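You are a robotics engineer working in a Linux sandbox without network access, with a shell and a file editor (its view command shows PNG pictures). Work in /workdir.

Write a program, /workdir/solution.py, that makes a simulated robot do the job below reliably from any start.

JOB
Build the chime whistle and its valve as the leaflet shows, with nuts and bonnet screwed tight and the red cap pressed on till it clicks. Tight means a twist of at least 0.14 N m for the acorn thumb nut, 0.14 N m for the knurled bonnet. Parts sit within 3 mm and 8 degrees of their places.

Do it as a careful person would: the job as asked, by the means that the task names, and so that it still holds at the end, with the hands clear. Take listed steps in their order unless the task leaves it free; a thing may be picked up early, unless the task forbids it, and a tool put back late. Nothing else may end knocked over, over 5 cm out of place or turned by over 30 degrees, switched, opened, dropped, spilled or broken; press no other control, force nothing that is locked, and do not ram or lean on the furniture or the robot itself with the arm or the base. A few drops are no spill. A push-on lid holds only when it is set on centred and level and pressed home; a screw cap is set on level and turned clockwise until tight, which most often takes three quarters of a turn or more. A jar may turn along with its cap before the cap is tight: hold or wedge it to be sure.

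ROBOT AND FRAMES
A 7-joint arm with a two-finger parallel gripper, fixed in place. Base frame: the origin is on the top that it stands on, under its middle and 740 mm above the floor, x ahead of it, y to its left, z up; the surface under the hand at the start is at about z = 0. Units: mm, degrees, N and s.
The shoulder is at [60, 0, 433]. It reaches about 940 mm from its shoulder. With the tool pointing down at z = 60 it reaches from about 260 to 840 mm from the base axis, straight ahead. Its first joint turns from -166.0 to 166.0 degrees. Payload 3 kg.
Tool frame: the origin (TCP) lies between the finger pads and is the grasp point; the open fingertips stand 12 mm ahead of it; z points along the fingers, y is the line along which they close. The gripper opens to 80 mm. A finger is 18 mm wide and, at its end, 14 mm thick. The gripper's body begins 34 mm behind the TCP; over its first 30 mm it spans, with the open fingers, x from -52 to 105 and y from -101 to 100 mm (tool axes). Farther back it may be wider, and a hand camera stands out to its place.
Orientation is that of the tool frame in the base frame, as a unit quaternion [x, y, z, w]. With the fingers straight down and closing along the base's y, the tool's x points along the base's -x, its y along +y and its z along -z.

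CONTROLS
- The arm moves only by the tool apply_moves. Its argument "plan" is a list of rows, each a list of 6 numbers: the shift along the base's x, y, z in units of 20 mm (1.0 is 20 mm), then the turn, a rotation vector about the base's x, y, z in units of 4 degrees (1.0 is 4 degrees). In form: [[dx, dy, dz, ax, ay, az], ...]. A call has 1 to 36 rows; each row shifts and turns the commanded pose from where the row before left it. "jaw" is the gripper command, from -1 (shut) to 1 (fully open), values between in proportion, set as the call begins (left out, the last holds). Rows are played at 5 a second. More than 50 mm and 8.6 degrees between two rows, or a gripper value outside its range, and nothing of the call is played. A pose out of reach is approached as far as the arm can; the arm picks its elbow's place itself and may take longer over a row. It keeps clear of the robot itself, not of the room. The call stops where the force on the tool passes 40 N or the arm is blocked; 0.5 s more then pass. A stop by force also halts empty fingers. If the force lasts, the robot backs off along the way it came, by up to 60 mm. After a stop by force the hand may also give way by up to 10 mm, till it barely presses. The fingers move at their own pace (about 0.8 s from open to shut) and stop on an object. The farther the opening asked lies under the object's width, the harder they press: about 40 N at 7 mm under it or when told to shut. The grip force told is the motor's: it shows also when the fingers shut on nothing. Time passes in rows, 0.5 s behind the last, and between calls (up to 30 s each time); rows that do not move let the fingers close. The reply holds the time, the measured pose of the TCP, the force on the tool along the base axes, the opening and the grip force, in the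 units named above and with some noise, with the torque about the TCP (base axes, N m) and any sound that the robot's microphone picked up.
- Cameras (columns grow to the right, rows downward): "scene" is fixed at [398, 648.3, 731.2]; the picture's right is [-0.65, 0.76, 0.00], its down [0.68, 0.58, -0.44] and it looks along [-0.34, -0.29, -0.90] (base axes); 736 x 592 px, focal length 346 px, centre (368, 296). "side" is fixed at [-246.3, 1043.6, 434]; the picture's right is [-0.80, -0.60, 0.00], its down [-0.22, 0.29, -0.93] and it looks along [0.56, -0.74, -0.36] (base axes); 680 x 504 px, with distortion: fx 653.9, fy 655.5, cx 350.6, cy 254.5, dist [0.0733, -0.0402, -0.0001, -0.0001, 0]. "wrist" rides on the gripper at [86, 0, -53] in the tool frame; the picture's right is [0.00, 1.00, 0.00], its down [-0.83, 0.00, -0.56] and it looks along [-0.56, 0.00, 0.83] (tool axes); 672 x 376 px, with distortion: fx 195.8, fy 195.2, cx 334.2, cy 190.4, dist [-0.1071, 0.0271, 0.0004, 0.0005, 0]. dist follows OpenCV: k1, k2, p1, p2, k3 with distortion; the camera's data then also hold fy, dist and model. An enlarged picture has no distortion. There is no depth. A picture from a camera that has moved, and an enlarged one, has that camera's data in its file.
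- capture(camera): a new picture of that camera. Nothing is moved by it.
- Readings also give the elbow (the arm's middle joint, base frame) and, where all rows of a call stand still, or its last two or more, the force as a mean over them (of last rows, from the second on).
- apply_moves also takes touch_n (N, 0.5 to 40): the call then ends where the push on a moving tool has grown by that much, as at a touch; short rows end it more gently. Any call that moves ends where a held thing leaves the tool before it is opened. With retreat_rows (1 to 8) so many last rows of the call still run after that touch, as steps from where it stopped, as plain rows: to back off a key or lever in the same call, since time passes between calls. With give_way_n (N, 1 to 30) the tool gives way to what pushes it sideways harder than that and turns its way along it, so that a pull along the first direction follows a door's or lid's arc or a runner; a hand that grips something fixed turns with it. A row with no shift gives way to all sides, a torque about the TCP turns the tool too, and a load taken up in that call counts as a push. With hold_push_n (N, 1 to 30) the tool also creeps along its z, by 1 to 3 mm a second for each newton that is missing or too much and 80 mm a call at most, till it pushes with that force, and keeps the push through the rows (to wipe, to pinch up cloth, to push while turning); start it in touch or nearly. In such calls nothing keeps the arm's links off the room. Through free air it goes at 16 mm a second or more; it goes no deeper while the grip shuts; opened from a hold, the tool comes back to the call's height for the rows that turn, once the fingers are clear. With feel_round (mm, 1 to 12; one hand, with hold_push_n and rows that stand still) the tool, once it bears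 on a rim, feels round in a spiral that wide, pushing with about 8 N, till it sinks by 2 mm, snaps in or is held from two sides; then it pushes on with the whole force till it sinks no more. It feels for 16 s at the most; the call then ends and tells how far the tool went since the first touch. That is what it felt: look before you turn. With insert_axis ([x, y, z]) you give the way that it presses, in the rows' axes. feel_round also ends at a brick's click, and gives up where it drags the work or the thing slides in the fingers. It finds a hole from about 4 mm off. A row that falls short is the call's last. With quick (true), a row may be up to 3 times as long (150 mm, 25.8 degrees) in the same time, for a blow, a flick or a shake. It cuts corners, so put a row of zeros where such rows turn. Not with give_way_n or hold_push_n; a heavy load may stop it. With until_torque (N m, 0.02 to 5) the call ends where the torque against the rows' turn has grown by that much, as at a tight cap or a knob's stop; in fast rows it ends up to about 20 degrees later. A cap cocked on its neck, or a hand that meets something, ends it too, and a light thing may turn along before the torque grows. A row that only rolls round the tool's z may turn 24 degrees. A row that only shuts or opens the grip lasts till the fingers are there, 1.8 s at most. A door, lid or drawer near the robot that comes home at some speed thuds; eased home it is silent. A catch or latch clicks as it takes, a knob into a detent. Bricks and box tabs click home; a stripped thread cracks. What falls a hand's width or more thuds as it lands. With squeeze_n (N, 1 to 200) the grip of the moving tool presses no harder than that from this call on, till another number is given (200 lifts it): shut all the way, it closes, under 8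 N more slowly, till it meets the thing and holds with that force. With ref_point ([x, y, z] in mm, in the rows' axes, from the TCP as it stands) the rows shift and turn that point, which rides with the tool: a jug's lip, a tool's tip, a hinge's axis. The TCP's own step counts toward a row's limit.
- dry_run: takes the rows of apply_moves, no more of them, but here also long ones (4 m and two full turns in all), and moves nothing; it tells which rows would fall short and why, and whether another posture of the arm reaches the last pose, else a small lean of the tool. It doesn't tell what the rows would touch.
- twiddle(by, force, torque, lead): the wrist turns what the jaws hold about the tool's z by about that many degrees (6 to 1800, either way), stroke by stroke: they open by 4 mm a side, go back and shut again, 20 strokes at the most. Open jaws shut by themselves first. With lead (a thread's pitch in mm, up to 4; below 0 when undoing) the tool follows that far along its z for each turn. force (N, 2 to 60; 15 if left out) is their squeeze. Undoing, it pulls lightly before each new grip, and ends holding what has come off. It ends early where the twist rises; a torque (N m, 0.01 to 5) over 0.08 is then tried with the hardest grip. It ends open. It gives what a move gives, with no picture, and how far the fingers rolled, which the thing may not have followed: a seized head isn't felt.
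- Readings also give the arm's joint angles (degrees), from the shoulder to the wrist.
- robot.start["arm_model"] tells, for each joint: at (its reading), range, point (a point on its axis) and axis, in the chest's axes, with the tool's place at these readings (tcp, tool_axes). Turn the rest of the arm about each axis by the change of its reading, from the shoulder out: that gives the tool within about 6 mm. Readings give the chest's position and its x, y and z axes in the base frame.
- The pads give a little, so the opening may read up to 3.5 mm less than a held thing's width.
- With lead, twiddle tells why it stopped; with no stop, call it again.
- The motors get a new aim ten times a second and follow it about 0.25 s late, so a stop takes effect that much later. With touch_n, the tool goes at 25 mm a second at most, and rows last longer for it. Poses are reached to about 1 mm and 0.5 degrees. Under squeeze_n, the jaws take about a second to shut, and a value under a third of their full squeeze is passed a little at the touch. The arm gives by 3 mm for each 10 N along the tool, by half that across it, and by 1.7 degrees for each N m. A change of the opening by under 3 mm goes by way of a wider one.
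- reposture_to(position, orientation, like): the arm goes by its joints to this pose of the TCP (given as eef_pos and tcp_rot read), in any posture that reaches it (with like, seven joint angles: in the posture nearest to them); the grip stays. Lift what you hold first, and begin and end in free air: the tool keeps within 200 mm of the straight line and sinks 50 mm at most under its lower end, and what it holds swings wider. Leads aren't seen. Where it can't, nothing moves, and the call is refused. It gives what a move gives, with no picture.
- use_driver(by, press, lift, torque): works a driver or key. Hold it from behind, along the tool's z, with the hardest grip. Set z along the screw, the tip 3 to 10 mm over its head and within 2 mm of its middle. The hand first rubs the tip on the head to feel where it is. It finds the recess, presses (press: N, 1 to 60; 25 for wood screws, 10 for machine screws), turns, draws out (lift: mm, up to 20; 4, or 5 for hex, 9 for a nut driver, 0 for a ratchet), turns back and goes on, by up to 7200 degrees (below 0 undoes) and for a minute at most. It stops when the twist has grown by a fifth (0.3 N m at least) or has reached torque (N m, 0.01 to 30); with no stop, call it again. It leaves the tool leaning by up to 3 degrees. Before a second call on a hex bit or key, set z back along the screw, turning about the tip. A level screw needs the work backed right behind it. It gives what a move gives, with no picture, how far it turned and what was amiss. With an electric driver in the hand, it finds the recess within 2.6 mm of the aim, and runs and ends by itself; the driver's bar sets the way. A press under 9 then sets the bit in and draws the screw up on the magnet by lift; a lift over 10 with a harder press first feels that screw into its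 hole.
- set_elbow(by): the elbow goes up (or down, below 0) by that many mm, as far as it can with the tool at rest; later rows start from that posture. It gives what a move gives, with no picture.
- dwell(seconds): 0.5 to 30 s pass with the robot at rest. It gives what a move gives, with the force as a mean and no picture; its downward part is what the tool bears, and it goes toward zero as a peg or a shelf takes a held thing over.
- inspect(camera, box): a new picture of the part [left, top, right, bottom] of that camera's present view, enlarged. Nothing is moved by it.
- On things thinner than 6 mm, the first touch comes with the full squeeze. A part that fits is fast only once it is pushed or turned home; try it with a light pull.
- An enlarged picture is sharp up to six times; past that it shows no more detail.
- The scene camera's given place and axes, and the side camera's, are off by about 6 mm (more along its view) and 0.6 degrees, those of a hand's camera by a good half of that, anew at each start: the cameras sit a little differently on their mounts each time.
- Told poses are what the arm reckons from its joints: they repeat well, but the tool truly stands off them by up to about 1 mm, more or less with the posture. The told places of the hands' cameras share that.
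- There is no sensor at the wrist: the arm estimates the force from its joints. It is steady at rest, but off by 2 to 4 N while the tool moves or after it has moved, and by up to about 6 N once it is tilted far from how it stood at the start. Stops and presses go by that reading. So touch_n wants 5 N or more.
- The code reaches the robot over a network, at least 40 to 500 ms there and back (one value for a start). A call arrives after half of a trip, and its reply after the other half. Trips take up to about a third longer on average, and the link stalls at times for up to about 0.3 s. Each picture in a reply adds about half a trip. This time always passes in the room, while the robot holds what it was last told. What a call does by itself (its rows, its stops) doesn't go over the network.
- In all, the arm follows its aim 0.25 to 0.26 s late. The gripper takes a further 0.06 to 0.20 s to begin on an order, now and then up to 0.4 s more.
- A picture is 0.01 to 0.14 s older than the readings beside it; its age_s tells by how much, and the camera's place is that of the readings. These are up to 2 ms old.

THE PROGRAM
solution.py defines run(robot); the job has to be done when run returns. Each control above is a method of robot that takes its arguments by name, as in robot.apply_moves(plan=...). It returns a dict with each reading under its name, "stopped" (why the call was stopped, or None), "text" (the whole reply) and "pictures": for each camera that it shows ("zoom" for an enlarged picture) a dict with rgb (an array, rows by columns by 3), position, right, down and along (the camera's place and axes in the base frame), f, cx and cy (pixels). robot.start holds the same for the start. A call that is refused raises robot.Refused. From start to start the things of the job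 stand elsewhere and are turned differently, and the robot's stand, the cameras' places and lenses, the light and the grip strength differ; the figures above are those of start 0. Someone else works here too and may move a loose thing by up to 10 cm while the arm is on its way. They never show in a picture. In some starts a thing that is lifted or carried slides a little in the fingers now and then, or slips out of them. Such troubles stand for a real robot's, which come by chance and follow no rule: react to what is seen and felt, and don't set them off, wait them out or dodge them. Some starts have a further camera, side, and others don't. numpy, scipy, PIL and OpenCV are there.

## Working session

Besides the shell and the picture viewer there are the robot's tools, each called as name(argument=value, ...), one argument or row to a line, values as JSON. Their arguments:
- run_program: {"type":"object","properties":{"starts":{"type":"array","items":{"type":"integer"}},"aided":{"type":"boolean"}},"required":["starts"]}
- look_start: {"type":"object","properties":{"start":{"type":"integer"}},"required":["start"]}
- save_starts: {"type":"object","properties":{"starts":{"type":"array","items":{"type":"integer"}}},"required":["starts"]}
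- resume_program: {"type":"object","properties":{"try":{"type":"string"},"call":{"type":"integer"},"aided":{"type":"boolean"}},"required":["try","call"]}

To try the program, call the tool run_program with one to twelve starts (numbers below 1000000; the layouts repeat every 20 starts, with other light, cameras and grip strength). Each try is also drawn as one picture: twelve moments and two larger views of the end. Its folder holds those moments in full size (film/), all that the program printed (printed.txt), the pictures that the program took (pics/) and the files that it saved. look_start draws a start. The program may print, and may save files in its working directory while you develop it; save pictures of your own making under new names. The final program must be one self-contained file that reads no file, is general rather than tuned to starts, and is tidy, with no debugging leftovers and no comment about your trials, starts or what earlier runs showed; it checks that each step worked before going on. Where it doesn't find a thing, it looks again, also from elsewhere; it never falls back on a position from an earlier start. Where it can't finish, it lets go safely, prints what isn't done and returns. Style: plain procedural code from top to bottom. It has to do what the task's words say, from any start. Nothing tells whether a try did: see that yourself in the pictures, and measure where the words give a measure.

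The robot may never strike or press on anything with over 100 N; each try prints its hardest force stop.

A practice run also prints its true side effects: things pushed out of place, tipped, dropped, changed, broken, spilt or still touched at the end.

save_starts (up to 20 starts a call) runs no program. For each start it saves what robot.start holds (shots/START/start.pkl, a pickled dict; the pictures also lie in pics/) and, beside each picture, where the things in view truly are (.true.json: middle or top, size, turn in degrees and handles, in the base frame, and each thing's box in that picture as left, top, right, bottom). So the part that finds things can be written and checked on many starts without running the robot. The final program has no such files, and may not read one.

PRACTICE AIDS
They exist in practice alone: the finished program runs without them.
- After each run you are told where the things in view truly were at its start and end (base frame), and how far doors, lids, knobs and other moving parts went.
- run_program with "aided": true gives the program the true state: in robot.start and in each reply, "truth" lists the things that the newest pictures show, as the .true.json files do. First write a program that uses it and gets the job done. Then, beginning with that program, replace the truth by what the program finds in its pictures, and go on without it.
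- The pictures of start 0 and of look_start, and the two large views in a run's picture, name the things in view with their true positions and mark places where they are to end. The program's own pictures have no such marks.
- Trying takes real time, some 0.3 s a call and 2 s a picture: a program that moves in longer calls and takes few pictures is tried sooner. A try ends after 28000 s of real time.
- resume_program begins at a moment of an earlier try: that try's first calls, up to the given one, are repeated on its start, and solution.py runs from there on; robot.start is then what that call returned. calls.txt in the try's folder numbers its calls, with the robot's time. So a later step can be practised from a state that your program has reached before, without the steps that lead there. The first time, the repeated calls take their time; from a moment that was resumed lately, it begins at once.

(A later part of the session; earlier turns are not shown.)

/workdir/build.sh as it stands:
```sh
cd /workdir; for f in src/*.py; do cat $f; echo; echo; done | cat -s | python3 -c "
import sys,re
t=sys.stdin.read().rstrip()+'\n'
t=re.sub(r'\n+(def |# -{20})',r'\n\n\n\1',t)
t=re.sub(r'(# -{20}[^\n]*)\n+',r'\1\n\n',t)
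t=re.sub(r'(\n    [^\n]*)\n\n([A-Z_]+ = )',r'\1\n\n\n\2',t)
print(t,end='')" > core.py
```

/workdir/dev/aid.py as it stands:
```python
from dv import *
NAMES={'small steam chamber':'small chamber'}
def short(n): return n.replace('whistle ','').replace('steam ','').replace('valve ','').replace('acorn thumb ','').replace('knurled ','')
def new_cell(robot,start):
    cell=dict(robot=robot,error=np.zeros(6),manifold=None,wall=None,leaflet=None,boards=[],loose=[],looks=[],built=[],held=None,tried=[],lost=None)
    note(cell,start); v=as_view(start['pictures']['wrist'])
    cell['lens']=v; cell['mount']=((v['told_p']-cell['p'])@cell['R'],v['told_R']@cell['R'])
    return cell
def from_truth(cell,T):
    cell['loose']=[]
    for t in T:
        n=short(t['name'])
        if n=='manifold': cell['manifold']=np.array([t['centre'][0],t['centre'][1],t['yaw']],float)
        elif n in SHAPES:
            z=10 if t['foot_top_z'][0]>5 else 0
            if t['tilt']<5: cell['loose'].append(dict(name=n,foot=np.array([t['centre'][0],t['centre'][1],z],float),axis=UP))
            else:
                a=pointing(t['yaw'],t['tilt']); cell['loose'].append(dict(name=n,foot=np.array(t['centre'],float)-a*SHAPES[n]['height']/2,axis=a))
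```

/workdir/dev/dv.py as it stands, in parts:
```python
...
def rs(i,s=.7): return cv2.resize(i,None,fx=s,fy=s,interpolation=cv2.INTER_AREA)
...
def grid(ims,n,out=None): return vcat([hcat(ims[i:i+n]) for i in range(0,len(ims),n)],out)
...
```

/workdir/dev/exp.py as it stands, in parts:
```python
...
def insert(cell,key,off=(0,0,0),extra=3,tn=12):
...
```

```bash
cd /workdir && cat src/65_take.py src/70_fit.py src/80_screw.py src/90_run.py
```

```text
# ---------------------------------------------------------------- taking a part

def rise(cell, height=120):
    """Lifts the hand straight up, slowly at first, until nothing of it hangs below height."""
    up = max(height - lowest(cell, cell['p'], cell['R']), 25)
    slide(cell, cell['p'] + 20 * UP, cell['R'], speed=50, rest=0)
    slide(cell, cell['p'] + (up - 20) * UP, rest=2)


def look_for(cell, name, spot):
    """Searches for a part that is not where it was: first round a spot, then all over the table."""
    away = np.linalg.norm(MAP - spot[:2], axis=2)
    search(cell, [name], np.exp(-(away / 120) ** 2) + 0.15 * np.exp(-away / 250), 4)
    if missing(cell, [name]) and not any(part['name'] == name and part['merit'] > SURE - 0.15 for part in cell['loose']):
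        rise(cell, 250)
        search(cell, [name], specks(cell, look_around(cell, (-70, 0, 70), 350)) + 0.1 * np.exp(-away / 250), 9)


def confirm(cell, part):
    """Looks closely at a loose part. Gives it as it is seen now, or None if it is not there."""
    cell['loose'] = [other for other in cell['loose'] if other is not part]
    found = [new for new in parts_in(cell, explain(cell, look_at(cell, surface(part), 20))) if new['seen'] > 0.6]
    for new in found:
        merge(cell, new)
    same = [new for new in cell['loose'] if any(new is other for other in found) and new['name'] == part['name'] and new['merit'] > SURE - 0.15]
    return min(same, key=lambda new: np.linalg.norm(middle(new) - middle(part)), default=None)


def approach(cell, part, step):
    """Brings the hand over a part and checks that it is as expected. Gives the part and its grasp."""
    for _ in range(4):
        plan = plan_pick(cell, part, step)
        if plan is None:
            return part, None
        try:
            travel(cell, plan['p'] + HOVER * plan['way'], plan['R'], plan['posture'], opening=plan['opening'])
        except NoWay:
            cell['tried'].append((plan['p'], plan['R']))
            continue
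        seen = confirm(cell, part)
        if seen is None:
            cell['tried'].append((plan['p'], plan['R']))
            cell['lost'] = part['name'], middle(part)
            raise Trouble(f"the {part['name']} is not where it was")
        R = spin(np.degrees(np.cross(part['axis'], seen['axis']))) @ plan['R']
        p = seen['foot'] - R @ plan['hold']['foot']
        alike = angle_between(part['axis'], seen['axis']) < 9 and np.linalg.norm(p - plan['p']) < 9
        if alike and hand_clearance(room_of(cell, seen, False), p, R, plan['opening']) > 0:
            return seen, dict(plan, p=p, R=R)
        part = seen
    raise Trouble(f"the {part['name']} could not be approached")


def fit_held(view, hold, spans):
    """Fits the held part to a picture, in the tool frame."""
    p, R, _ = view['tool']
    part, support = fit_part([view], dict(hold, foot=p + R @ hold['foot'], axis=R @ hold['axis']), [2, 0.4, 2, 0.2, 2, 0.2], spans, R)
    return dict(hold, foot=(part['foot'] - p) @ R, axis=part['axis'] @ R, support=support)


def take(cell, part, plan):
    """Grips a part, notes how it looks in the fingers, and lifts it."""
    cell['tried'].append((plan['p'], plan['R']))
    go(cell, plan['p'] + 16 * plan['way'], plan['R'], rest=0)
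    slide(cell, plan['p'], speed=25, rest=2, touch_n=10)
    short = np.linalg.norm(cell['p'] - plan['p'])
    if short < 2.5:
        set_jaws(cell, 0)
    cell['loose'] = [other for other in cell['loose'] if other is not part]
    if short >= 2.5 or not -3.5 < cell['opening'] - plan['hold']['width'] < 1.5:
        set_jaws(cell, plan['opening'])
        slide(cell, cell['p'] + 50 * plan['way'])
        cell['lost'] = part['name'], middle(part)
        raise Trouble(f"the {part['name']} was not gripped")
    hold = dict(plan['hold'], foot=(part['foot'] - cell['p']) @ cell['R'], axis=part['axis'] @ cell['R'], gap=cell['opening'])
    view = look_at(cell, surface(part), 9)
    hold['look'] = fit_held(view, hold, FINE_SPANS)
    # The camera tells a sideways offset well, and one across its line of sight only for a leaning part.
    offset = middle(hold['look']) - middle(hold)
    across = unit(np.cross([0, 1, 0], middle(hold) - cell['mount'][0]))
    if hold['look']['support'] > 0.4:
        hold['foot'] = hold['foot'] + offset * [0, 1, 0] + across * np.dot(across, offset) * (abs(np.dot(across, hold['axis'])) < 0.5)
    cell['held'] = hold
    go(cell, plan['p'] + HOVER * plan['way'], rest=0)


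def check_hold(cell):
    """Looks whether the held part has slid in the fingers, and allows for it. Tells by how many mm."""
    hold = cell['held']
    before, view = hold['look'], look_at(cell, carried(cell, cell['p'], cell['R']), 9)
    now = fit_held(view, before, FINE_SPANS)
    if now['support'] < 0.8 * before['support']:
        p, R, _ = view['tool']
        for pitch in (0, -12, 12, -28, 28):
            guess = dict(before, foot=hold['pivot'] + turn(1, pitch) @ (before['foot'] - hold['pivot']), axis=turn(1, pitch) @ before['axis'])
            shift = best_shift(view, *outline(SHAPES[hold['name']], p + R @ guess['foot'], R @ guess['axis'], view['p']), 8) @ R
            for way in (hold['axis'], np.cross([0, 1, 0], hold['axis'])):
                across = unit(np.cross([0, 1, 0], middle(hold) - cell['mount'][0]))
                slid = way * np.dot(shift, across) / np.copysign(max(abs(np.dot(way, across)), 0.4), np.dot(way, across))
                other = fit_held(view, dict(guess, foot=guess['foot'] + slid), (2.5, 2) + FINE_SPANS)
                now = other if other['support'] > now['support'] + 0.05 else now
    if now['support'] < 0.55 * before['support']:
        hold['unsure'] = True
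        raise Trouble(f"the {hold['name']} has shifted in the fingers")
    slid = np.abs(surface(now) - surface(before)).max()
    if slid > 0.8:
        hold.update(foot=hold['foot'] + now['foot'] - before['foot'], axis=unit(hold['axis'] + now['axis'] - before['axis']), look=now)
    return slid


def let_go(cell, spare=8):
    hold, cell['held'] = cell['held'], None
    set_jaws(cell, max(hold['width'], cell['opening']) + spare)


def set_down(cell, tilt):
    """Puts the held part down on free ground and finds out how it has come to rest."""
    name, plan = cell['held']['name'], plan_setting_down(cell, tilt)
    if plan is None:
        raise NoWay(f'no room to put the {name} down')
    cell['tried'].append((plan['p'], plan['R']))
    travel(cell, plan['p'] + HOVER * UP, plan['R'], plan['posture'], rest=0)
    go(cell, plan['p'] + 15 * UP, plan['R'], rest=0)
    slide(cell, plan['p'], speed=25, touch_n=8)
    let_go(cell, 10)
    rise(cell)
    cell['lost'] = name, plan['spot']


def fetch(cell, step):
    """Takes a step's part so that it can be put on; if it lies too badly for that, lays it down better."""
    name = step['name']
    candidates = [part for part in cell['loose'] if part['name'] == name]
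    if not candidates:
        cell['lost'] = name, placed(cell['manifold'], np.zeros(3))
        raise Trouble(f'the {name} is not in sight')
    part = max(candidates, key=lambda part: min(part['merit'], SURE + 0.1) + 0.1 * part['axis'][2] - np.linalg.norm(part['foot'] - cell['p']) / 1e4)
    part, plan = approach(cell, part, step)
    if plan is not None:
        return take(cell, part, plan)
    neighbours = sorted((other for other in cell['loose'] if other is not part), key=lambda other: np.linalg.norm(middle(other) - middle(part)))
    for thing in [part] + neighbours[:2]:
        thing, plan = approach(cell, thing, None)
        if plan is not None:
            take(cell, thing, plan)
            tilt = angle_between(thing['axis'], UP)
            return set_down(cell, 90 if tilt > 160 else tilt)
    raise Trouble(f'the {name} cannot be taken')
# ---------------------------------------------------------------- putting a part on

def refit_manifold(cell, view, pose, spans):
    keep = lambda view, points: ~hidden_by_hand(view, cell['held'], points)
    values, support, _ = fit_manifold(cell, [view], pose, [4, 4, 2, 0.01] + [0.001] * 6, spans, keep)
    return values[:3], support


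def track_manifold(cell):
    """Measures the manifold's place anew, and searches for it if it has gone. Tells by how many mm it has moved."""
    before = manifold_points(cell)
    pose, support = refit_manifold(cell, look_at(cell, before, 15), cell['manifold'], [3, 2, 1.5, 1, 0.7, 0.5, 0.4])
    for _ in range(4):
        if support > 0.5:
            cell['manifold'] = pose
            return np.linalg.norm(manifold_points(cell) - before, axis=1).max()
        rise(cell, 200)
        if stand_over(cell, placed(cell['manifold'], 60 * UP), 400):
            found = find_manifold(cell, [photograph(cell)], near(cell['manifold'], 160), 0.4)
            view = look_at(cell, before, 110)
            starts = [cell['manifold']] + ([] if found is None else [found, found + [0, 0, 180]])
            pose, support = max((refit_manifold(cell, view, start, [10, 8, 6, 4, 3, 2, 1.5, 1, 0.7]) for start in starts), key=lambda fit: fit[1])
            before = before + 1000 * UP * (support > 0.5)
    raise Trouble('the manifold was not found again')


def find_tip(cell, shape, foot, low, high):
    """Where the axis of something upright on the manifold is, going by its edges between two heights."""
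    foot = placed(cell['manifold'], foot)
    view = look_at(cell, foot * [1, 1, 0] + np.array([low * UP, high * UP]), shape['radius'] + 8)
    keep = lambda view, points: (points[:, 2] > low) & (points[:, 2] < high + 1) & ~hidden_by_hand(view, cell['held'], points)
    model = part_model(shape, lambda values: (foot + np.append(values, 0), UP), 0.5)
    fits = [fit_edges([view], model, np.zeros(2), [1.5, 1.5], FINE_SPANS, keep)]
    if shape['colour'] == 'steel' and 'kind' in shape:
        fits += [fit_edges([view], model, 2 * way, [1.5, 1.5], FINE_SPANS[1:], keep) for way in CIRCLE[::3]]
    values, support, _ = max(fits, key=lambda fit: fit[1] - 0.01 * np.linalg.norm(fit[0]))
    return (foot + np.append(values, 0)) * [1, 1, 0], support


def bring(cell, step):
    """Carries the held part to its seat and measures both. Gives the plan, with the seat's place."""
    for _ in range(4):
        room = room_of(cell)
        plan = plan_placing(cell, room, cell['held'], step)
        high = plan and raised(cell, room, plan['view'], plan['R'], plan['posture'], 170)
        if not high:
            cell['held']['unsure'] = True
            raise Trouble(f"the {step['name']} cannot be put on as it is held")
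        plan['home'] = placed(cell['manifold'], step['over']) * [1, 1, 0] + step['home'] * UP - plan['R'] @ cell['held']['foot']
        try:
            travel(cell, high[0], plan['R'], high[1])
        except NoWay:
            cell['tried'].append((plan['home'], plan['R']))
            continue
        if track_manifold(cell) > 5:
            continue
        go(cell, plan['view'], plan['R'], rest=2)
        if check_hold(cell) > 4:
            continue
        plan['tip'], support = find_tip(cell, *step['onto'], step['over'][2] - step['bare'], step['over'][2])
        cell['tried'].append((plan['home'], plan['R']))
        if support > 0.3:
            return plan
    raise Trouble(f"the seat of the {step['name']} could not be measured")


def lower_onto(cell, step, plan):
    """Lowers the held part onto its seat; where it lands on the rim, lifts it and feels for the hole."""
    hold = cell['held']
    R = upright_frame(hold, plan['azimuth'])
    first, last = plan['tip'] - R @ hold['foot'], placed(cell['manifold'], step['over']) * [1, 1, 0] - R @ hold['foot']
    last = last if step['name'] in ('plunger', 'bonnet') else first
    goal = step['home'] + plan['drop'] - (3 if step['drop'] == 0 and step['name'] != 'plunger' else 0)
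    go(cell, first + max(step['over'][2] + 12, (cell['p'] - first)[2]) * UP, R, rest=0)
    offset, around = np.zeros(3), [size * np.append(way, 0) for size, ways in ((1.4, CIRCLE[:18:3]), (2.8, CIRCLE[::2])) for way in ways]
    for attempt in range(14):
        go(cell, first + offset + (step['entry'] + 4) * UP, R, speed=90, rest=2)
        before = cell['p'] - cell['aim'][0]
        reply = slide(cell, first + offset + max(goal, step['entry'] - 7) * UP, speed=25, rest=0, touch_n=12) if last is not first else None
        if not (reply and reply['stopped']):
            slide(cell, last + offset + goal * UP, speed=25, touch_n=12)
        if (cell['p'] - first)[2] < step['inside']:
            return
        pushed = (cell['p'] - first - offset - before) * [1, 1, 0]
        offset = offset + 0.9 * unit(pushed) if np.linalg.norm(pushed) > 0.3 and attempt % 3 < 2 else around.pop(0)
    raise Trouble(f"the {step['name']} does not go on")


def seated(cell, step, height):
    """Looks whether a step's part sits on its seat, with its foot at about that height."""
    part = dict(name=step['name'], axis=UP, foot=placed(cell['manifold'], step['over'] * [1, 1, 0] + height * UP))
    others = [(SHAPES[other['name']], placed(cell['manifold'], other['foot'])) for other in cell['built'] if other['step'] != step['title']]
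    others = [(shape, foot) for shape, foot in others + [(FITTINGS[3][0], placed(cell['manifold'], FITTINGS[3][1]))]
              if np.linalg.norm((foot - part['foot'])[:2]) > 5 or foot[2] + shape['height'] < height + SHAPES[part['name']]['height'] - 3]

    def keep(view, points):
        return ~np.any([behind_part(shape, foot, UP, points, view['p']) for shape, foot in others], 0)
    for attempt in range(3):
        if attempt == 0 or stand_over(cell, middle(part), 190):
            view = look_at(cell, surface(part), 12)
            fits = [fit_part([view], dict(part, foot=part['foot'] + up * UP), [0.8, 0.8, 1.5, 1, 1, 0.01], FINE_SPANS, keep=keep) for up in (0, 2.5, -2.5)]
            found, support = max(fits, key=lambda fit: fit[1])
            if support > 0.5 * SHAPES[part['name']]['crisp'] and abs(found['foot'][2] - height) < 4:
                return True
    return False


def enter_built(cell, step, height):
    cell['built'] = [part for part in cell['built'] if part['step'] != step['title']]
    cell['built'].append(dict(step=step['title'], name=step['name'], axis=UP, foot=step['over'] * [1, 1, 0] + height * UP))


def put_on(cell, step):
    """Puts the held part on its seat, lets go and sees that it has stayed there."""
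    plan = bring(cell, step)
    lower_onto(cell, step, plan)
    if 'tight' in step:
        start_thread(cell, step)
    spot = cell['p']
    let_go(cell)
    rise(cell, max(step['over'][2], step['home'] + SHAPES[step['name']]['height']) + 20)
    if not seated(cell, step, step['home']):
        cell['lost'] = step['name'], spot
        raise Trouble(f"the {step['name']} is not on its seat")
    enter_built(cell, step, step['home'])
# ---------------------------------------------------------------- screwing and pressing

def sweep(cell, centre, angle, sink=0.0, rate=24, **options):
    """Turns the hand clockwise about the vertical line through a centre. Tells how far it went."""
    p, R = cell['aim']
    count = int(np.ceil(abs(angle) / min(rate, 24 if R[2, 2] < -0.9995 and np.linalg.norm((p - centre)[:2]) < 0.01 else 8)))
    places = [swung(p, R, centre, angle * share)[0] - sink * share * UP for share in np.linspace(0, 1, count + 1)]
    twist = R[:, 2] if R[2, 2] < -0.9995 else -UP
    rows = [np.append(shift / 20, twist * angle / count / 4).tolist() for shift in np.diff(places, axis=0)]
    reply = send(cell, 'apply_moves', plan=[[0.0] * 6] * ('jaw' in options) + rows, **options)
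    turned = -spin_of(cell['R'] @ swung(p, R, centre, angle / 2)[1].T)[2] + angle / 2
    q, S = swung(p, R, centre, turned if reply['stopped'] else angle)
    cell['aim'] = q - sink * UP * (not reply['stopped']), S
    return turned, reply['stopped']


def start_thread(cell, step):
    """Gives the held part its first turn on the thread, pressing lightly."""
    p, R = cell['p'] - 1.2 * UP, upright_frame(cell['held'], heading(np.cross(UP, cell['R'][:, 1])))
    centre = p + R @ cell['held']['foot']
    slide(cell, p, R, rest=0)
    angle = turning_room(room_of(cell), p, R, centre, cell['held']['width'] + 8, cell['joints'], 1)[0]
    if angle > 0:
        sweep(cell, centre, min(angle, 200 if R[2, 2] < -0.95 else 90), rate=8 if R[2, 2] < -0.95 else 4)


def tighten(cell, step):
    """Screws a started nut or bonnet down, stroke by stroke, until it is tight."""
    width = SHAPES[step['name']]['grips'][0][1]
    built = cell['built'].pop()
    try:
        plan = plan_strokes(cell, step)
    finally:
        cell['built'].append(built)
    if plan is None or plan['span'] < 20:
        raise Trouble(f"there is no room to turn the {step['name']}")
    (p, R), centre, span = plan['pose'], plan['centre'], plan['span']
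    travel(cell, p + 50 * UP, R, posture_for(room_of(cell), p + 50 * UP, R, plan['posture'], 0.1)[0], opening=plan['opening'] + 6)
    if track_manifold(cell) > 3:
        raise Trouble('the manifold has moved')
    shift = placed(cell['manifold'], step['over']) * [1, 1, 0] - centre * [1, 1, 0]
    p, centre = p + shift, centre + shift
    go(cell, p + 28 * UP, R, rest=0, jaw=plan['opening'] / 40 - 1)
    go(cell, p, speed=25, touch_n=10)
    total, stiff = 0.0, 0
    while stiff < 3 and total < 11 * 360:
        turned, stopped = sweep(cell, centre, min(span, 60 if stiff else span), span / 360 * (not stiff), 8 if stiff else 24,
                                jaw=-1, squeeze_n=SQUEEZE[step['name']], until_torque=0.33 if stiff == 2 else 0.2)
        if not -3.5 < cell['opening'] - width < 2.5:
            cell['lost'] = cell['built'].pop()['name'], centre
            raise Trouble(f"the {step['name']} is not between the fingers")
        total += turned
        stiff = stiff + 1 if stiff == 2 or stopped and (stiff == 0 or turned < 45) else 0
        sweep(cell, centre, -turned if stopped else -min(span, round(turned / 5) * 5), cell['aim'][0][2] - p[2], jaw=plan['opening'] / 40 - 1, squeeze_n=200)
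        cell['aim'] = p, R
    rise(cell, 180)
    if not seated(cell, step, step['tight']):
        cell['lost'] = cell['built'].pop()['name'], centre
        raise Trouble(f"the {step['name']} is not down on its seat")
    enter_built(cell, step, step['tight'])


def press_home(cell, step):
    """Presses the cap down with the shut fingertips until it clicks."""
    room, ways = room_of(cell), []
    top = placed(cell['manifold'], step['over']) * [1, 1, 0] + (step['home'] + SHAPES['cap']['height'] + 12) * UP
    for azimuth in range(0, 360, 20):
        found = posture_for(room, top + 30 * UP, tool_frame(azimuth), cell['joints'], 0.01)
        if found and hand_clearance(room_of(dict(cell, built=cell['built'][:-1])), top - 8 * UP, tool_frame(azimuth), 6) > 0:
            ways.append((found[1], azimuth, found[0]))
    if not ways:
        raise Trouble('there is no room to press the cap')
    _, azimuth, posture = min(ways)
    travel(cell, top + 30 * UP, tool_frame(azimuth), posture, opening=0)
    if track_manifold(cell) > 3:
        raise Trouble('the manifold has moved')
    for force in (25, 36):
        go(cell, top + 10 * UP, rest=2)
        slide(cell, top - 28 * UP, speed=12, touch_n=force)
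        if cell['clicked']:
            break
    rise(cell, 170)
    if not seated(cell, step, step['home']):
        cell['lost'] = cell['built'].pop()['name'], top
        raise Trouble('the cap is not on its stem')
    if not cell['clicked']:
        raise Trouble('the cap has not clicked')
# ---------------------------------------------------------------- the job

def recover(cell, step):
    """Gets the hand clear after a setback, and finds a part that has gone astray."""
    if cell['held'] is None and 1.5 < cell['opening'] < 45 and cell['gripping']:
        set_jaws(cell, cell['opening'] + 7, squeeze_n=200)
    if lowest(cell, cell['p'], cell['R']) < 160:
        rise(cell, 170)
    hold = cell['held']
    if hold is not None and (hold.get('unsure') or hold['name'] != step['name']):
        hold['unsure'] = True
        set_down(cell, 0 if abs(lean_of(hold)) < 35 else SHAPES[hold['name']]['rest'])
    if cell['lost'] is not None:
        (name, spot), cell['lost'] = cell['lost'], None
        set_jaws(cell, 80)
        at_seat = name == step['name'] and np.linalg.norm((spot - placed(cell['manifold'], step['over']))[:2]) < 25
        if at_seat and stand_over(cell, placed(cell['manifold'], step['over']), 260):
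            track_manifold(cell)
            if any(seated(cell, step, step[height]) for height in ('home', 'tight') if height in step):
                return enter_built(cell, step, step['home'])
        look_for(cell, name, spot)


def carry_out(cell, step):
    """Does one step of the leaflet, trying again after a setback."""
    cell['tried'], cell['clicked'] = [], False
    for attempt in range(14):
        try:
            if attempt:
                recover(cell, step)
            if not any(part['step'] == step['title'] for part in cell['built']):
                if cell['held'] is None:
                    fetch(cell, step)
                if cell['held'] is None:
                    continue
                put_on(cell, step)
            if 'tight' in step:
                tighten(cell, step)
            if step['name'] == 'cap':
                press_home(cell, step)
            return
        except Trouble as trouble:
            print(f"{step['title']}: {trouble}")
    raise Trouble(f"the {step['title']} could not be fitted")


def stand_clear(cell):
    """Puts down whatever is still held and leaves the hand open, well above the work."""
    for _ in range(3):
        try:
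            if cell['held'] is None and cell['gripping']:
                set_jaws(cell, cell['opening'] + 7, squeeze_n=200)
            rise(cell, 200)
            if cell['held'] is not None:
                cell['held']['unsure'] = True
                set_down(cell, 0 if abs(lean_of(cell['held'])) < 35 else SHAPES[cell['held']['name']]['rest'])
            return set_jaws(cell, 80)
        except Trouble as trouble:
            print(f'While standing clear: {trouble}')


def new_cell(robot):
    """All that the program knows about the robot and its surroundings."""
    cell = dict(robot=robot, error=np.zeros(6), manifold=None, wall=None, leaflet=None, boards=[],
                loose=[], built=[], held=None, lost=None, looks=[], tried=[], clicked=False)
    note(cell, robot.start)
    view = cell['lens'] = as_view(robot.start['pictures']['wrist'])
    cell['mount'] = (view['told_p'] - cell['p']) @ cell['R'], view['told_R'] @ cell['R']
    return cell


def run(robot):
    cell, steps = new_cell(robot), list(STEPS)
    try:
        views = survey_furniture(cell)
        search(cell, list(SHAPES), specks(cell, views), 10)
        while steps:
            carry_out(cell, steps[0])
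            print(f"{steps.pop(0)['title']}: done")
    except Trouble as trouble:
        print(f"Stopping: {trouble}. Not done: {', '.join(step['title'] for step in steps)}.")
    stand_clear(cell)
```

```bash
cd /workdir && cat dev/mock.py dev/exp.py dev/ed.py; cat solution.py | head -40
```

```text
"""crude kinematic stand-in for the simulator: python3 dev/mock.py layout [seed] [trouble]"""
import sys,os;sys.path.insert(0,'/workdir/dev')
from dv import *
COL=dict(brass=(190,150,50),copper=(190,120,70),steel=(150,150,160),red=(170,45,50))
class Mock:
    class Refused(Exception): pass
    def __init__(s,lay,seed=0,trouble=0,lying=0):
        s.rng=rng=np.random.default_rng(seed);s.trouble=trouble;s.t=0;s.pics=0;s.calls=0
        st=shot(lay);T=truth(lay);m=[t for t in T if t['name']=='manifold'][0]
        s.w=w=dict(manifold=np.array([*m['centre'][:2],m['yaw']],float),loose=[],built=[],held=None,boards=[],wall=None,leaflet=None)
        w.update(pickle.load(open('/workdir/dev/furn.pkl','rb'))[lay])
        for t in T:
            n='cap' if t['name']=='red cap' else t['name']
            if n in SHAPES: w['loose'].append(s.rest(n,t['centre'].astype(float),t['tilt']>5 or rng.random()<lying))
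        for n in SHAPES:
            while sum(p['name']==n for p in w['loose'])<(3 if n=='nut' else 1): w['loose'].append(s.rest(n,s.free(),False,inv=(n=='cap' and lay==11)))
        s.q=np.array(st['joint angles']);s.p=np.array(st['eef_pos']);s.R=Rotation.from_quat(st['tcp_rot']).as_matrix();s.o=80.;s.force=0
        v=as_view(st['pictures']['wrist']);s.lens=v;s.mount=((v['told_p']-s.p)@s.R,v['told_R']@s.R);s.start=st;s.turned={};s.on=None;s.sound=''
    def free(s,c=None,r=250):
        room=room_of(s.w)
        while True:
            x=np.append((placed(s.w['manifold'],[0,0,0]) if c is None else c)[:2]+s.rng.uniform(-r,r,2),30);r+=.5
            if 300<np.hypot(*x[:2])<800 and block_distance(room,x[None]+20*UP)[0]>38 and cdist(x[None,:2],room[1][:,:2]).min()>45 and all(abs(box_distance(relative(b,x)[:2],*BOARD[:,:2]))>35 for b in s.w['boards']): return x
    def rest(s,n,c,lying,inv=False):
        return resting(n,c,-UP if inv else pointing(s.rng.uniform(0,360),SHAPES[n]['rest']) if lying else UP,ground_under(s.w,c))
    def world(s):
        w=s.w;P=list(w['loose'])+[dict(p,foot=placed(w['manifold'],p['foot'])) for p in w['built']]
        if w['held']: P.append(dict(w['held'],foot=s.p+s.R@w['held']['foot'],axis=s.R@w['held']['axis']))
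        return P
    def render(s,v,size):
        w=s.w;im=np.zeros((*size,3),'u1');im[:]=(110,140,110);v['rgb']=im
        def box(pose,b,c,R=np.eye(3)):
            paint(v,im,placed(pose,box_edges(*b,20)[0]@R.T),[int(x*.75) for x in c]);t=b.copy();t[0,2]=t[1,2]
            if R[2,2]==1: paint(v,im,placed(pose,box_edges(*t,20)[0]),c)
        paint(v,im,placed(w['wall'],box_edges(np.array([0,-1500,0.]),np.array([0,1500,1500.]),60)[0]),(120,120,125))
        for b in w['boards']: box(b,BOARD,(205,175,140))
        box(w['leaflet'],LEAFLET,(255,255,255),turn(1,LEAFLET_LEAN));box([0,0,0],STAND,(50,50,55))
        box(w['manifold'],PLATE,(70,68,80));box(w['manifold'],BAR,COL['brass'])
        th=[(sh,placed(w['manifold'],f),UP) for sh,f in FITTINGS]+[(SHAPES[p['name']],p['foot'],p['axis']) for p in s.world()]
        def key(t):
            top=t[1]+t[2]*t[0]['height'];return -round(np.linalg.norm((t[1]-v['p'])[:2])/4)*1000+(t[1][2] if 'kind' in t[0] else 0)
        for sh,f,a in sorted(th,key=key):
            if not in_picture(v,project(v,f+a*sh['height']/2),-900): continue
            c=COL[sh['colour']]
            for k,ring in enumerate(sh['rings']): paint(v,im,f+ring@frame_about(a).T,c)
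            hi=f+a*sh['height'];r=sh['profile'][sh['profile'][:,1]==sh['height'],0]
            if np.dot(v['p']-hi,a)>0:
                for rr,g in ((r.max(),1.25),(r.min(),.6)): paint(v,im,hi+np.column_stack([rr*CIRCLE,np.zeros(20)])@frame_about(a).T,[min(255,int(x*g)) for x in c])
            for u in project(v,outline(sh,f,a,v['p'],.3)[0]): cv2.circle(im,(int(u[0]),int(u[1])),0,[int(x*.6) for x in c],-1)
            if sh.get('kind') in('chamber','spindle','bell') and abs(relative(w['manifold'],f)[1])<.1:
                for sh2,f2 in FITTINGS[:3]:
                    if abs(relative(w['manifold'],f)[0]-f2[0])<1: paint(v,im,placed(w['manifold'],np.maximum(f2+sh2['rings'][0],[-999,-999,hi[2]])),COL['steel'])
        return im
    def picture(s,box):
        s.pics+=1;L=s.lens;v=dict(p=s.p+s.R@s.mount[0],R=s.mount[1]@s.R.T,f=L['f'],c=L['c'],dist=L['dist']);size=L['rgb'].shape[:2]
        if box is not None:
            c=sight(v,np.array([(box[0]+box[2])/2,(box[1]+box[3])/2]));x=unit(np.cross(v['R'][1],c));R=np.array([x,np.cross(c,x),c])
            rays=sight(v,np.array([box[:2],box[2:],[box[0],box[3]],[box[2],box[1]]],float))@R.T;e=np.abs(rays[:,:2]/rays[:,2:]).max(0)
            f=min(336/e[0],280/e[1]);size=(int(2*e[1]*f),int(2*e[0]*f));v.update(R=R,f=np.array([f,f]),c=np.array(size[::-1])/2-.5,dist=None)
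        im=s.render(v,size)
        if os.environ.get('PICS'): cv2.imwrite(f'/tmp/m{s.pics:03d}.jpg',im[...,::-1])
        return dict(rgb=im,position=v['p'],right=v['R'][0],down=v['R'][1],along=v['R'][2],f=v['f'][0],fy=v['f'][1],cx=v['c'][0]+.5,cy=v['c'][1]+.5,dist=v['dist'])
    def capture(s,camera): return dict(pictures=dict(wrist=s.picture(None)))
    def inspect(s,camera,box): return dict(pictures=dict(zoom=s.picture(box)))
    def reply(s,stop=None):
        s.calls+=1;t,s.sound=s.sound,''
        return {'stopped':stop,'text':t,'time':s.t,'eef_pos':s.p.round(1).tolist(),'tcp_rot':Rotation.from_matrix(s.R).as_quat().tolist(),'opening':s.o,'grasp_force':s.force,'joint angles':s.q.tolist(),'force':[0,0,0],'wrist_torque':[0,0,0]}
    def mishap(s):
        w=s.w
        if w['held'] and s.rng.random()<s.trouble*.05:
            h=w['held'];w['held']=None;s.o=0;k=SHAPES[h['name']]['kind']
            w['loose'].append(s.rest(h['name'],s.free(s.p,80),s.rng.random()<.8,inv=k in('cap','chamber') and s.rng.random()<.4));print('   [drop]',h['name'],w['loose'][-1]['foot'],w['loose'][-1]['axis'])
        elif w['held'] and s.rng.random()<s.trouble*.05: w['held']['foot']=w['held']['foot']-2.5*w['held']['axis'];print('   [slide]')
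    def reposture_to(s,position,orientation,like):
        s.t+=.9+np.abs(np.array(like)-s.q).max()/45;s.q=np.array(like);s.p=np.array(position);s.R=Rotation.from_quat(orientation).as_matrix();s.mishap()
        w=s.w
        if not w['held'] and w['loose'] and s.p[2]<200 and s.rng.random()<s.trouble*.05:
            k=np.argmin([np.linalg.norm(p['foot']-s.p) for p in w['loose']]);p=w['loose'].pop(k);x=s.free(p['foot'],70);w['loose'].append(resting(p['name'],x,p['axis'],ground_under(w,x)));print('   [moved]',p['name'])
        if w['held'] and s.rng.random()<s.trouble*.01: w['manifold']=w['manifold']+[-30*np.cos(np.radians(w['leaflet'][2])),-30*np.sin(np.radians(w['leaflet'][2])),8];print('   [manifold moved]')
        return s.reply()
    def seat(s,h):
        foot=relative(s.w['manifold'],s.p+s.R@h['foot'])
        for st in STEPS:
            if st['name']==h['name'] and np.linalg.norm((foot-st['over'])[:2])<4 and foot[2]<st['entry']+.1: return st,foot
        return None,foot
    def jaw(s,o):
        w=s.w;s.t+=.25+abs(o-s.o)/100
        if w['held'] and o>s.o:
            h,w['held']=w['held'],None;st,foot=s.seat(h);a=s.R@h['axis']
            if st:
                print('   [seat]',st['title'],(foot-st['over'])[:2],round(foot[2]-st['home'],1),round(angle_between(a,UP),1),'lean',round(lean_of(h)),'turned',s.turned.get(st['title']))
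                w['built'].append(dict(name=h['name'],step=st['title'],axis=UP,foot=st['over']*[1,1,0]+UP*st['home']))
            else:
                c=s.p+s.R@middle(h);t=angle_between(a,UP);w['loose'].append(resting(h['name'],c,UP if t<20 else -UP if t>125 else pointing(heading(a),SHAPES[h['name']]['rest']),ground_under(w,c)));print('   [down]',h['name'],c,round(t))
        if o<s.o and not w['held']:
            for p in s.world():
                P=(surface(p)-s.p)@s.R;P=P[(abs(P[:,0])<9)&(P[:,2]>-14)&(P[:,2]<12)]
                if len(P) and abs(P[:,1]).max()<s.o/2+.3:
                    wd=min((g[1] for g in SHAPES[p['name']]['grips']),key=lambda g:abs(g-np.ptp(P[:,1])))
                    if o>wd: continue
                    s.o=wd-.5;s.force=25
                    if 'step' in p: s.on=[b for b in w['built'] if b['step']==p['step']][0]
                    else:
                        w['loose']=[x for x in w['loose'] if x is not p];w['held']=dict(name=p['name'],foot=(p['foot']-s.p)@s.R,axis=p['axis']@s.R);w['held']['foot'][1]-=(P[:,1].max()+P[:,1].min())/2
                    return
        if not w['held']: s.o=o;s.force=25*(o==0);s.on=None
    def apply_moves(s,plan,jaw=None,touch_n=None,until_torque=None,squeeze_n=None,quick=False):
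        plan=np.array(plan);assert 1<=len(plan)<=36,len(plan);w=s.w;s.t+=.75
        if jaw is not None: assert -1<=jaw<=1;s.jaw((jaw+1)*40)
        if s.p[2]>130: s.mishap()
        for r in plan:
            d,a=r[:3]*20,r[3:]*4;roll=np.linalg.norm(d)<1.5 and np.linalg.norm(np.cross(a,s.R[:,2]))<.5
            assert np.linalg.norm(d)<=50*(1+2*quick) and np.linalg.norm(a)<=(24.01 if roll else 8.6*(1+2*quick)),r
            n=int(np.linalg.norm(d)/.5)+1 if touch_n else 1;s.t+=max(.2,np.linalg.norm(d)/25 if touch_n else 0)
            for _ in range(n):
                s.p=s.p+d/n;s.R=spin(a/n)@s.R
                if w['held']:
                    st,foot=s.seat(w['held'])
                    if st and a[2]: s.turned[st['title']]=s.turned.get(st['title'],0)-a[2]/n
                    if st and touch_n and d[2]<0 and (np.linalg.norm((foot-st['over'])[:2])>1.2 and foot[2]>st['entry']-1 or foot[2]<st['home']-.5): return s.reply('touch')
                elif touch_n and s.o==0 and s.p[2]<125: s.sound='A click.';return s.reply('touch')
            Q=inverse(s.p,s.R)
            if not len(Q) or np.abs(Q-s.q).max(1).min()>40: print('   [REACH]',s.p,s.q);s.p=s.p-d;s.R=spin(-a)@s.R;return s.reply('out of reach')
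            s.q=Q[np.argmin(np.linalg.norm((Q-s.q)*[1,1,2,1,1,1,.6],axis=1))]
            c=hand_clearance(room_of(dict(w,built=[b for b in w['built'] if b is not s.on and b['name']!='cap']),pegs=False),s.p,s.R,s.o+1.5) if s.p[2]<190 else 9
            if c<-1.2: print('   [HIT]',round(c,1),s.p,s.o)
            if s.on:
                k=s.on['step'];s.turned[k]=s.turned.get(k,0)-a[2];st=[x for x in STEPS if x['title']==k][0];need=(st['home']-st['tight'])*360
                s.on['foot'][2]=max(st['tight'],st['home']-s.turned[k]/360)
                if s.turned[k]>need and until_torque and a[2]<0: return s.reply('torque')
        return s.reply()
if __name__=='__main__':
    a=[float(x) for x in sys.argv[1:]]+[0,0,0];m=Mock(int(a[0]),int(a[1]),a[2],a[3]);t=time.time()
    def pr(*x): print(f'{m.t:5.0f}s cpu{time.process_time():4.0f} p{m.pics}',*x,flush=True)
    core.print=pr;core.run(m)
    print('END',a[:4],len(m.w['built']),'sim',round(m.t),'cpu',round(time.process_time()),'pics',m.pics,'calls',m.calls,{k[-9:]:round(v) for k,v in m.turned.items() if v>90})
from aid import *
import os
CALLS=[0];LOG=[]
_send=core.send
def send(cell,control,**a):
    r=_send(cell,control,**a);CALLS[0]+=1
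    with open('trace.txt','a') as f:
        b={k:(v if k!='plan' else f'{len(v)}x{(np.sum(v,0)*[20,20,20,4,4,4]).round(1)}') for k,v in a.items() if k not in('orientation',)}
        if 'like' in b: b['like']=np.round(b['like']);b['position']=np.round(b['position'],1)
        print(CALLS[0],control,b,'->',{k:r.get(k) for k in('time','stopped','eef_pos','force','wrist_torque','opening','grasp_force','joint angles') if k in r},file=f)
        if r.get('stopped') or 'ound' in r.get('text','') or control=='twiddle': print('    TEXT',r['text'].split('chest axes')[-1][52:].replace('\n',' | '),file=f)
    return r
core.send=send
def say(*a):
    print(*a)
    with open('trace.txt','a') as f: print('##',*a,file=f)
def snap(cell,tag):
    c={k:v for k,v in cell.items() if k!='robot'}
    pickle.dump(c,open(f'state_{tag}.pkl','wb'));say('SNAP',tag,'call',CALLS[0])
def restore(robot,run,tag,n=0):
    CALLS[0]=n
    c=pickle.load(open(f'/workdir/runs/{run}/state_{tag}.pkl','rb'));c['robot']=robot;note(c,robot.start);return c
N=[0]
def show(v,tag,*pts):
    im=bright(v['rgb']).copy()
    for P,c in zip(pts,((0,255,255),(255,0,255),(255,255,0))): dots(im,v,P,c)
    N[0]+=1;cv2.imwrite(f'v{N[0]:03d}_{tag.replace(" ","_")}.jpg',txt(im,tag)[...,::-1])
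    pickle.dump({k:x for k,x in v.items() if k!='gradients'},open(f'v{N[0]:03d}.pkl','wb'))
def edges_of(part,v): return outline(SHAPES[part['name']],part['foot'],part['axis'],v['p'])[0]
def man_edges(cell,v,pose,dz=0): return placed(pose,manifold_edges(cell,relative(pose,v['p'])-dz*UP)[0])+dz*UP
def calibrate(cell):
    pose=cell['manifold'];c=placed(pose,np.zeros(3));views=[];room=room_of(cell)
    for a,x,z in ((180,-70,200),(180,70,200),(90,0,215),(270,0,215)):
        R=tool_frame(heading(c-SHOULDER)+a);p=placed(pose,[x,0,z])+R[:,0]*15
        f=posture_for(room,p,R,cell['joints'])
        if not f or hand_clearance(room,p,R,80)<15: continue
        travel(cell,p,R,f[0]);views.append(look_at(cell,placed(pose,np.vstack([corners(*PLATE),list(STUDS.values())])),8))
    x,s,e=fit_manifold(cell,views,pose,[3,3,1,.01,3,3,8,.4,.4,.4],[8,6,4,3,2,1.5,1,.7,.5,.4])
    say('calib',x,s,e);cell['manifold']=x[:3];cell['error']=x[4:]
    for v in views: show(correct(v,x[4:]),'calib',man_edges(cell,v,x))
def measure(cell,part):
    sh=SHAPES[part['name']];v=look_at(cell,surface(part),10)
    d=best_shift(v,*outline(sh,part['foot'],part['axis'],v['p']),5);ray=unit(middle(part)-v['p']);d=d-ray*d[2]/ray[2]
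    st=part['axis'][2]>.99
    new,s=fit_part([v],dict(part,foot=part['foot']+d),[3,3,.3]+([.01]*3 if st else [1,1,8]),[1.5,1,.7,.5,.3,.25])
    say('measure',part['name'],new['foot']-part['foot'],round(s,2));show(v,'m '+part['name'],edges_of(new,v));part.update(new)
def in_hand(cell):
    h=cell['held'];v=look_at(cell,carried(cell,cell['p'],cell['R']),6);p,R,_=v['tool']
    part=dict(h,foot=p+R@h['foot'],axis=R@h['axis'])
    new,s=fit_part([v],part,[1.5,.4,.7,.2,.15,.2],[1.5,1,.7,.5,.3,.25],R)
    n=dict(h,foot=(new['foot']-p)@R,axis=new['axis']@R)
    say('inhand',n['foot']-h['foot'],n['axis']-h['axis'],round(s,2));show(v,'h '+h['name'],edges_of(new,v));cell['held']=n
def pick(cell,part,place,meas=True):
    pl=plan_pick(cell,part,place);say('plan',part['name'],pl['key'],round(pl['cost'],1))
    travel(cell,pl['p']+HOVER*pl['way'],pl['R'],pl['posture'])
    if meas: measure(cell,part)
    R=pl['R'];p=part['foot']-R@pl['hold']['foot']
    set_jaws(cell,pl['opening'])
    go(cell,p+15*pl['way'],R,rest=0);r=slide(cell,p,R,speed=40,rest=2,touch_n=10);say('at',cell['p']-p,r['stopped'])
    r=set_jaws(cell,0);say('grip',r['opening'],r['grasp_force'],r['force'])
    cell['held']=dict(name=part['name'],foot=(part['foot']-cell['p'])@cell['R'],axis=part['axis']@cell['R'])
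    cell['loose']=[q for q in cell['loose'] if q is not part]
    try:
        go(cell,p+HOVER*pl['way'],R,rest=2)
        if cell['opening']<2: raise Trouble('empty')
    except Trouble as e:
        say('TROUBLE',e);cell['held']=None;cell['loose'].append(part);return pick(cell,part,place)
    in_hand(cell);return pl
def aim(cell,place):
    pl=plan_placing(cell,room_of(cell),cell['held'],place);say('placing',pl['azimuth']-cell['manifold'][2],pl['drop'])
    travel(cell,pl['view'],pl['R'],pl['posture'])
    if cell['opening']<2: raise Trouble('lost')
    in_hand(cell)
    pose=cell['manifold'];tip=placed(pose,place['over']);h=cell['held']
    vs=[look_at(cell,placed(pose,np.vstack([corners(*PLATE),list(STUDS.values())])),5),look_at(cell,tip[None]-[0,0,6],18)]
    keep=lambda v,P:~behind_part(SHAPES[h['name']],v['tool'][0]+v['tool'][1]@h['foot'],v['tool'][1]@h['axis'],P,v['p'])
    x,s,e=fit_manifold(cell,vs,pose,[1.5,1.5,.3,1]+[.001]*6,[1.5,1,.7,.5,.3],keep)
    t2=placed(x,place['over'])+x[3]*UP;say('aim',t2-tip,round(s,2),e[:4])
    for v in vs: show(v,'aim',man_edges(cell,v,x,x[3]))
    R=upright_frame(h,pl['azimuth'])
    return pl,R,t2-place['over'][2]*UP-R@h['foot']
def insert(cell,key,off=(0,0,0),extra=3,tn=12):
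    place=SEATS[key];pl,R,base=aim(cell,place);base=base+off
    go(cell,base+(place['entry']+20)*UP,R,rest=0);go(cell,base+(place['entry']+4)*UP,R,rest=2);say('above',cell['p']-base)
    snap(cell,'above_'+key.replace(' ','_'))
    goal=place['home']+pl['drop']-(extra if pl['drop']==0 else 0)
    for k in range(3):
        r=slide(cell,base+goal*UP,R,speed=25,touch_n=tn);say('down',cell['p']-base,'goal',goal,bool(r['stopped']),r['force'])
        if not r['stopped'] or (cell['p']-base)[2]<goal+extra+1.5: break
    return base
def let_go(cell,key,z=None):
    h=cell['held'];place=SEATS[key]
    r=set_jaws(cell,SHAPES[h['name']]['width']+8);say('open',r['opening']);cell['held']=None
    go(cell,cell['p']*[1,1,0]+UP*max(cell['p'][2]+50,place['over'][2]+35),rest=2)
    part=dict(name=h['name'],axis=UP,foot=place['over']*[1,1,0]+UP*(z or place['home']))
    w=dict(part,foot=placed(cell['manifold'],part['foot']));v=look_at(cell,surface(w),15)
    new,s=fit_part([v],w,[.5,.5,5,.5,.5,.01],[3,2,1.5,1,.7,.5,.3]);say('seated',new['foot']-w['foot'],round(s,2));show(v,'s '+key,edges_of(new,v))
    cell['built'].append(part);snap(cell,key.replace(' ','_'))
def first(cell,n): return [p for p in cell['loose'] if p['name']==n][0]

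def around(cell,tag,P,pad=25,azs=(180,90),tilt=-20,d=45):
    for a in azs:
        R=tool_frame(cell['manifold'][2]+a,tilt);p=P-R[:,2]*d+UP*25
        f=posture_for(room_of(cell),p,R,cell['joints'])
        if f and hand_clearance(room_of(cell),p,R,80)>8:
            travel(cell,p,R,f[0]);v=look_at(cell,P[None],pad);show(v,tag,man_edges(cell,v,cell['manifold']))
def roll(cell,deg,dz=0,rate=24,rest=1,**o):
    p,R=cell['aim'];n=int(np.ceil(abs(deg)/rate))
    row=np.concatenate([R[:,2]*dz/20,R[:,2]*deg/4])/n
    r=send(cell,'apply_moves',plan=[row.tolist()]*n+[[0.]*6]*rest,**o)
    if not r['stopped']: cell['aim']=p+R[:,2]*dz,R@turn(2,deg)
    return r
def rep(tag,cell,r): say(tag,'az',round(heading(cell['R'][:,0]),1),cell['p'],'F',r['force'],'T',r['wrist_torque'][2],'o',r['opening'],'q57',r['joint angles'][4::2],'t',r['time'],r['stopped'],[r[k] for k in r if 'ound' in k or 'allow' in k])

_photo=core.photograph;SHOTS=[]
def photograph(cell,box=None):
    v=_photo(cell,box);SHOTS.append(dict(v,call=CALLS[0]));return v
core.photograph=photograph
def keep(cell,name='all'):
    pickle.dump(dict(cell={k:v for k,v in cell.items() if k!='robot'},views=SHOTS),open(name+'.pkl','wb'))
def compare(cell,s):
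    T=[t for t in truth(s%20)];out=[]
    m=[t for t in T if t['name']=='manifold'][0];out.append(f"man {(cell['manifold']-[*m['centre'][:2],m['yaw']]+180)%360-180}")
    left=list(cell['loose']);worst=0
    for t in T:
        if t['name'] in('manifold','red cap'): continue
        q=min(left,key=lambda q:np.linalg.norm(middle(q)-t['centre']),default=None);d=q and np.linalg.norm(middle(q)-t['centre'])
        if q is None or d>15: out.append('MISSING '+t['name']);continue
        left=[x for x in left if x is not q];worst=max(worst,d)
        if q['name']!=t['name'] or abs(angle_between(q['axis'],UP)-t['tilt'])>10 or d>4 or q['merit']<SURE: out.append(f"{t['name']}/{t['tilt']} as {q['name']}/{angle_between(q['axis'],UP):.0f} m{q['merit']:.2f} d{d:.1f}")
    out+=[f"extra {q['name']}/{angle_between(q['axis'],UP):.0f} m{q['merit']:.2f}" for q in left]
    return '; '.join(out)+f' worst {worst:.1f}'
def sub(f,a,b,n=1):
    f='/workdir/src/'+f if not f.startswith('/') else f
    t=open(f).read();assert a in t,(f,a);open(f,'w').write(t.replace(a,b) if n==0 else t.replace(a,b,n))
def func(f,name,new):
    """replace top-level function"""
    import re
    f='/workdir/src/'+f;t=open(f).read()
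    m=re.search(r'^def '+name+r'\(.*?(?=^\S|\Z)',t,re.S|re.M);assert m,name
    rest=t[m.end():]
    open(f,'w').write(t[:m.start()]+(new.strip('\n')+'\n' if new else '')+('\n\n' if rest and new else '')+rest)
import sys; sys.path.insert(0,'/workdir/dev')
from exp import *
def run(robot):
    s=int(os.getcwd().split('start')[-1]);cell=new_cell(robot,robot.start);t=time.time()
    try:
        survey_furniture(cell);n=len(SHOTS);t1=time.time()
        search(cell,(0.04+np.minimum(cell['hints'],1))*np.exp(-(np.linalg.norm(MAP-cell['manifold'][:2],axis=2)/560)**4),12)
        say(compare(cell,s),'looks',len(cell['looks']),'pics',n,len(SHOTS),'real',round(t1-t),round(time.time()-t1));keep(cell)
        for part in cell['loose']:
            if part['name']=='cap' or (part['axis'][2]<.9 and SHAPES[part['name']]['kind'] in('chamber','nut')):
                for k in range(2):
                    if stand_over(cell,middle(part),190): look_at(cell,surface(part),8)
    finally: keep(cell)
```

```bash
cd /workdir && cat dev/dv.py dev/aid.py | head -80; sh build.sh; rm -f /tmp/m*.jpg; (PICS=1 timeout 200 python3 dev/mock.py 1 2>&1 | head -30); ls /tmp/m*.jpg | wc -l
```

```text
import sys,pickle,json,time,glob; sys.path.insert(0,'/workdir'); sys.path.insert(0,'/workdir/dev')
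from core import *
import core
from rect import hcat,vcat
from base import load,shot
np.set_printoptions(precision=2,suppress=True,linewidth=170)
def rs(i,s=.7): return cv2.resize(i,None,fx=s,fy=s,interpolation=cv2.INTER_AREA)
def dots(im,v,P,col=(0,255,255),r=1):
    for u in project(v,P): cv2.circle(im,(int(u[0]*8),int(u[1]*8)),r*6,col,-1,cv2.LINE_AA,3)
    return im
def txt(im,t,y=14,col=(255,255,0),x=3): cv2.putText(im,str(t),(int(x),int(y)),0,.45,col,1,cv2.LINE_AA);return im
def grid(ims,n,out=None): return vcat([hcat(ims[i:i+n]) for i in range(0,len(ims),n)],out)
def bright(im,g=.75): return np.clip((im/255.)**g*255,0,255).astype('u1')
def truth(s):
    d={}
    for c in ('scene','wrist','side'):
        try:
            for t in json.load(open(f'/workdir/shots/{s}/pics/000_{c}.true.json'))['things']: d[(t['name'],tuple(t['centre']))]=t
        except FileNotFoundError: pass
    out=[]
    for t in d.values():
        n=t['name'].replace('whistle ','').replace('steam ','').replace('valve ','').replace('acorn thumb ','').replace('knurled ','')
        out.append(dict(t,name=n,centre=np.array(t['centre'])))
    return out
from dv import *
NAMES={'small steam chamber':'small chamber'}
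def short(n): return n.replace('whistle ','').replace('steam ','').replace('valve ','').replace('acorn thumb ','').replace('knurled ','')
def new_cell(robot,start):
    cell=dict(robot=robot,error=np.zeros(6),manifold=None,wall=None,leaflet=None,boards=[],loose=[],looks=[],built=[],held=None,tried=[],lost=None)
    note(cell,start); v=as_view(start['pictures']['wrist'])
    cell['lens']=v; cell['mount']=((v['told_p']-cell['p'])@cell['R'],v['told_R']@cell['R'])
    return cell
def from_truth(cell,T):
    cell['loose']=[]
    for t in T:
        n=short(t['name'])
        if n=='manifold': cell['manifold']=np.array([t['centre'][0],t['centre'][1],t['yaw']],float)
        elif n in SHAPES:
            z=10 if t['foot_top_z'][0]>5 else 0
            if t['tilt']<5: cell['loose'].append(dict(name=n,foot=np.array([t['centre'][0],t['centre'][1],z],float),axis=UP))
            else:
                a=pointing(t['yaw'],t['tilt']); cell['loose'].append(dict(name=n,foot=np.array(t['centre'],float)-a*SHAPES[n]['height']/2,axis=a))
   [seat] small chamber [0.21 0.28] 34.0 0.0 lean 0 turned None
   69s cpu  22 p35 small chamber: done
   [seat] middle chamber [ 0.34 -0.21] 46.0 0.0 lean 0 turned None
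   97s cpu  27 p41 middle chamber: done
   [seat] large chamber [ 0.24 -0.22] 60.0 0.0 lean 0 turned None
  123s cpu  34 p47 large chamber: done
  130s cpu  35 p48 small spindle: the small spindle is not where it was
  144s cpu  39 p51 small spindle: the small spindle is not where it was
  157s cpu  44 p54 small spindle: the small spindle is not where it was
  175s cpu  51 p58 small spindle: the small spindle is not where it was
  185s cpu  57 p61 small spindle: the small spindle is not where it was
  202s cpu  63 p64 small spindle: the small spindle is not where it was
  217s cpu  70 p68 small spindle: the small spindle is not where it was
  237s cpu  76 p71 small spindle: the small spindle is not where it was
  248s cpu  83 p74 small spindle: the small spindle is not where it was
  261s cpu  89 p77 small spindle: the small spindle is not where it was
  277s cpu  95 p80 small spindle: the small spindle is not where it was
  304s cpu 104 p87 small spindle: the small spindle is not where it was
  362s cpu 119 p105 small spindle: the small spindle is not where it was
  378s cpu 126 p109 small spindle: the small spindle is not where it was
  378s cpu 126 p109 Stopping: the small spindle could not be fitted. Not done: small spindle, middle spindle, large spindle, small bell, middle bell, large bell, nut on the small bell, nut on the middle bell, nut on the large bell, spring, plunger, bonnet, red cap.
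END [1.0, 0, 0, 0] 3 sim 383 cpu 126 pics 109 calls 183 {}
109
```

```bash
cd /workdir && python3 -c "
import sys;sys.path.insert(0,'dev')
from dv import *
grid([rs(cv2.imread(f'/tmp/m{k:03d}.jpg')[...,::-1].copy(),.5) for k in (47,48,49,50,51,52)],3,'/tmp/a.png')"
```

```text
(no output)
```

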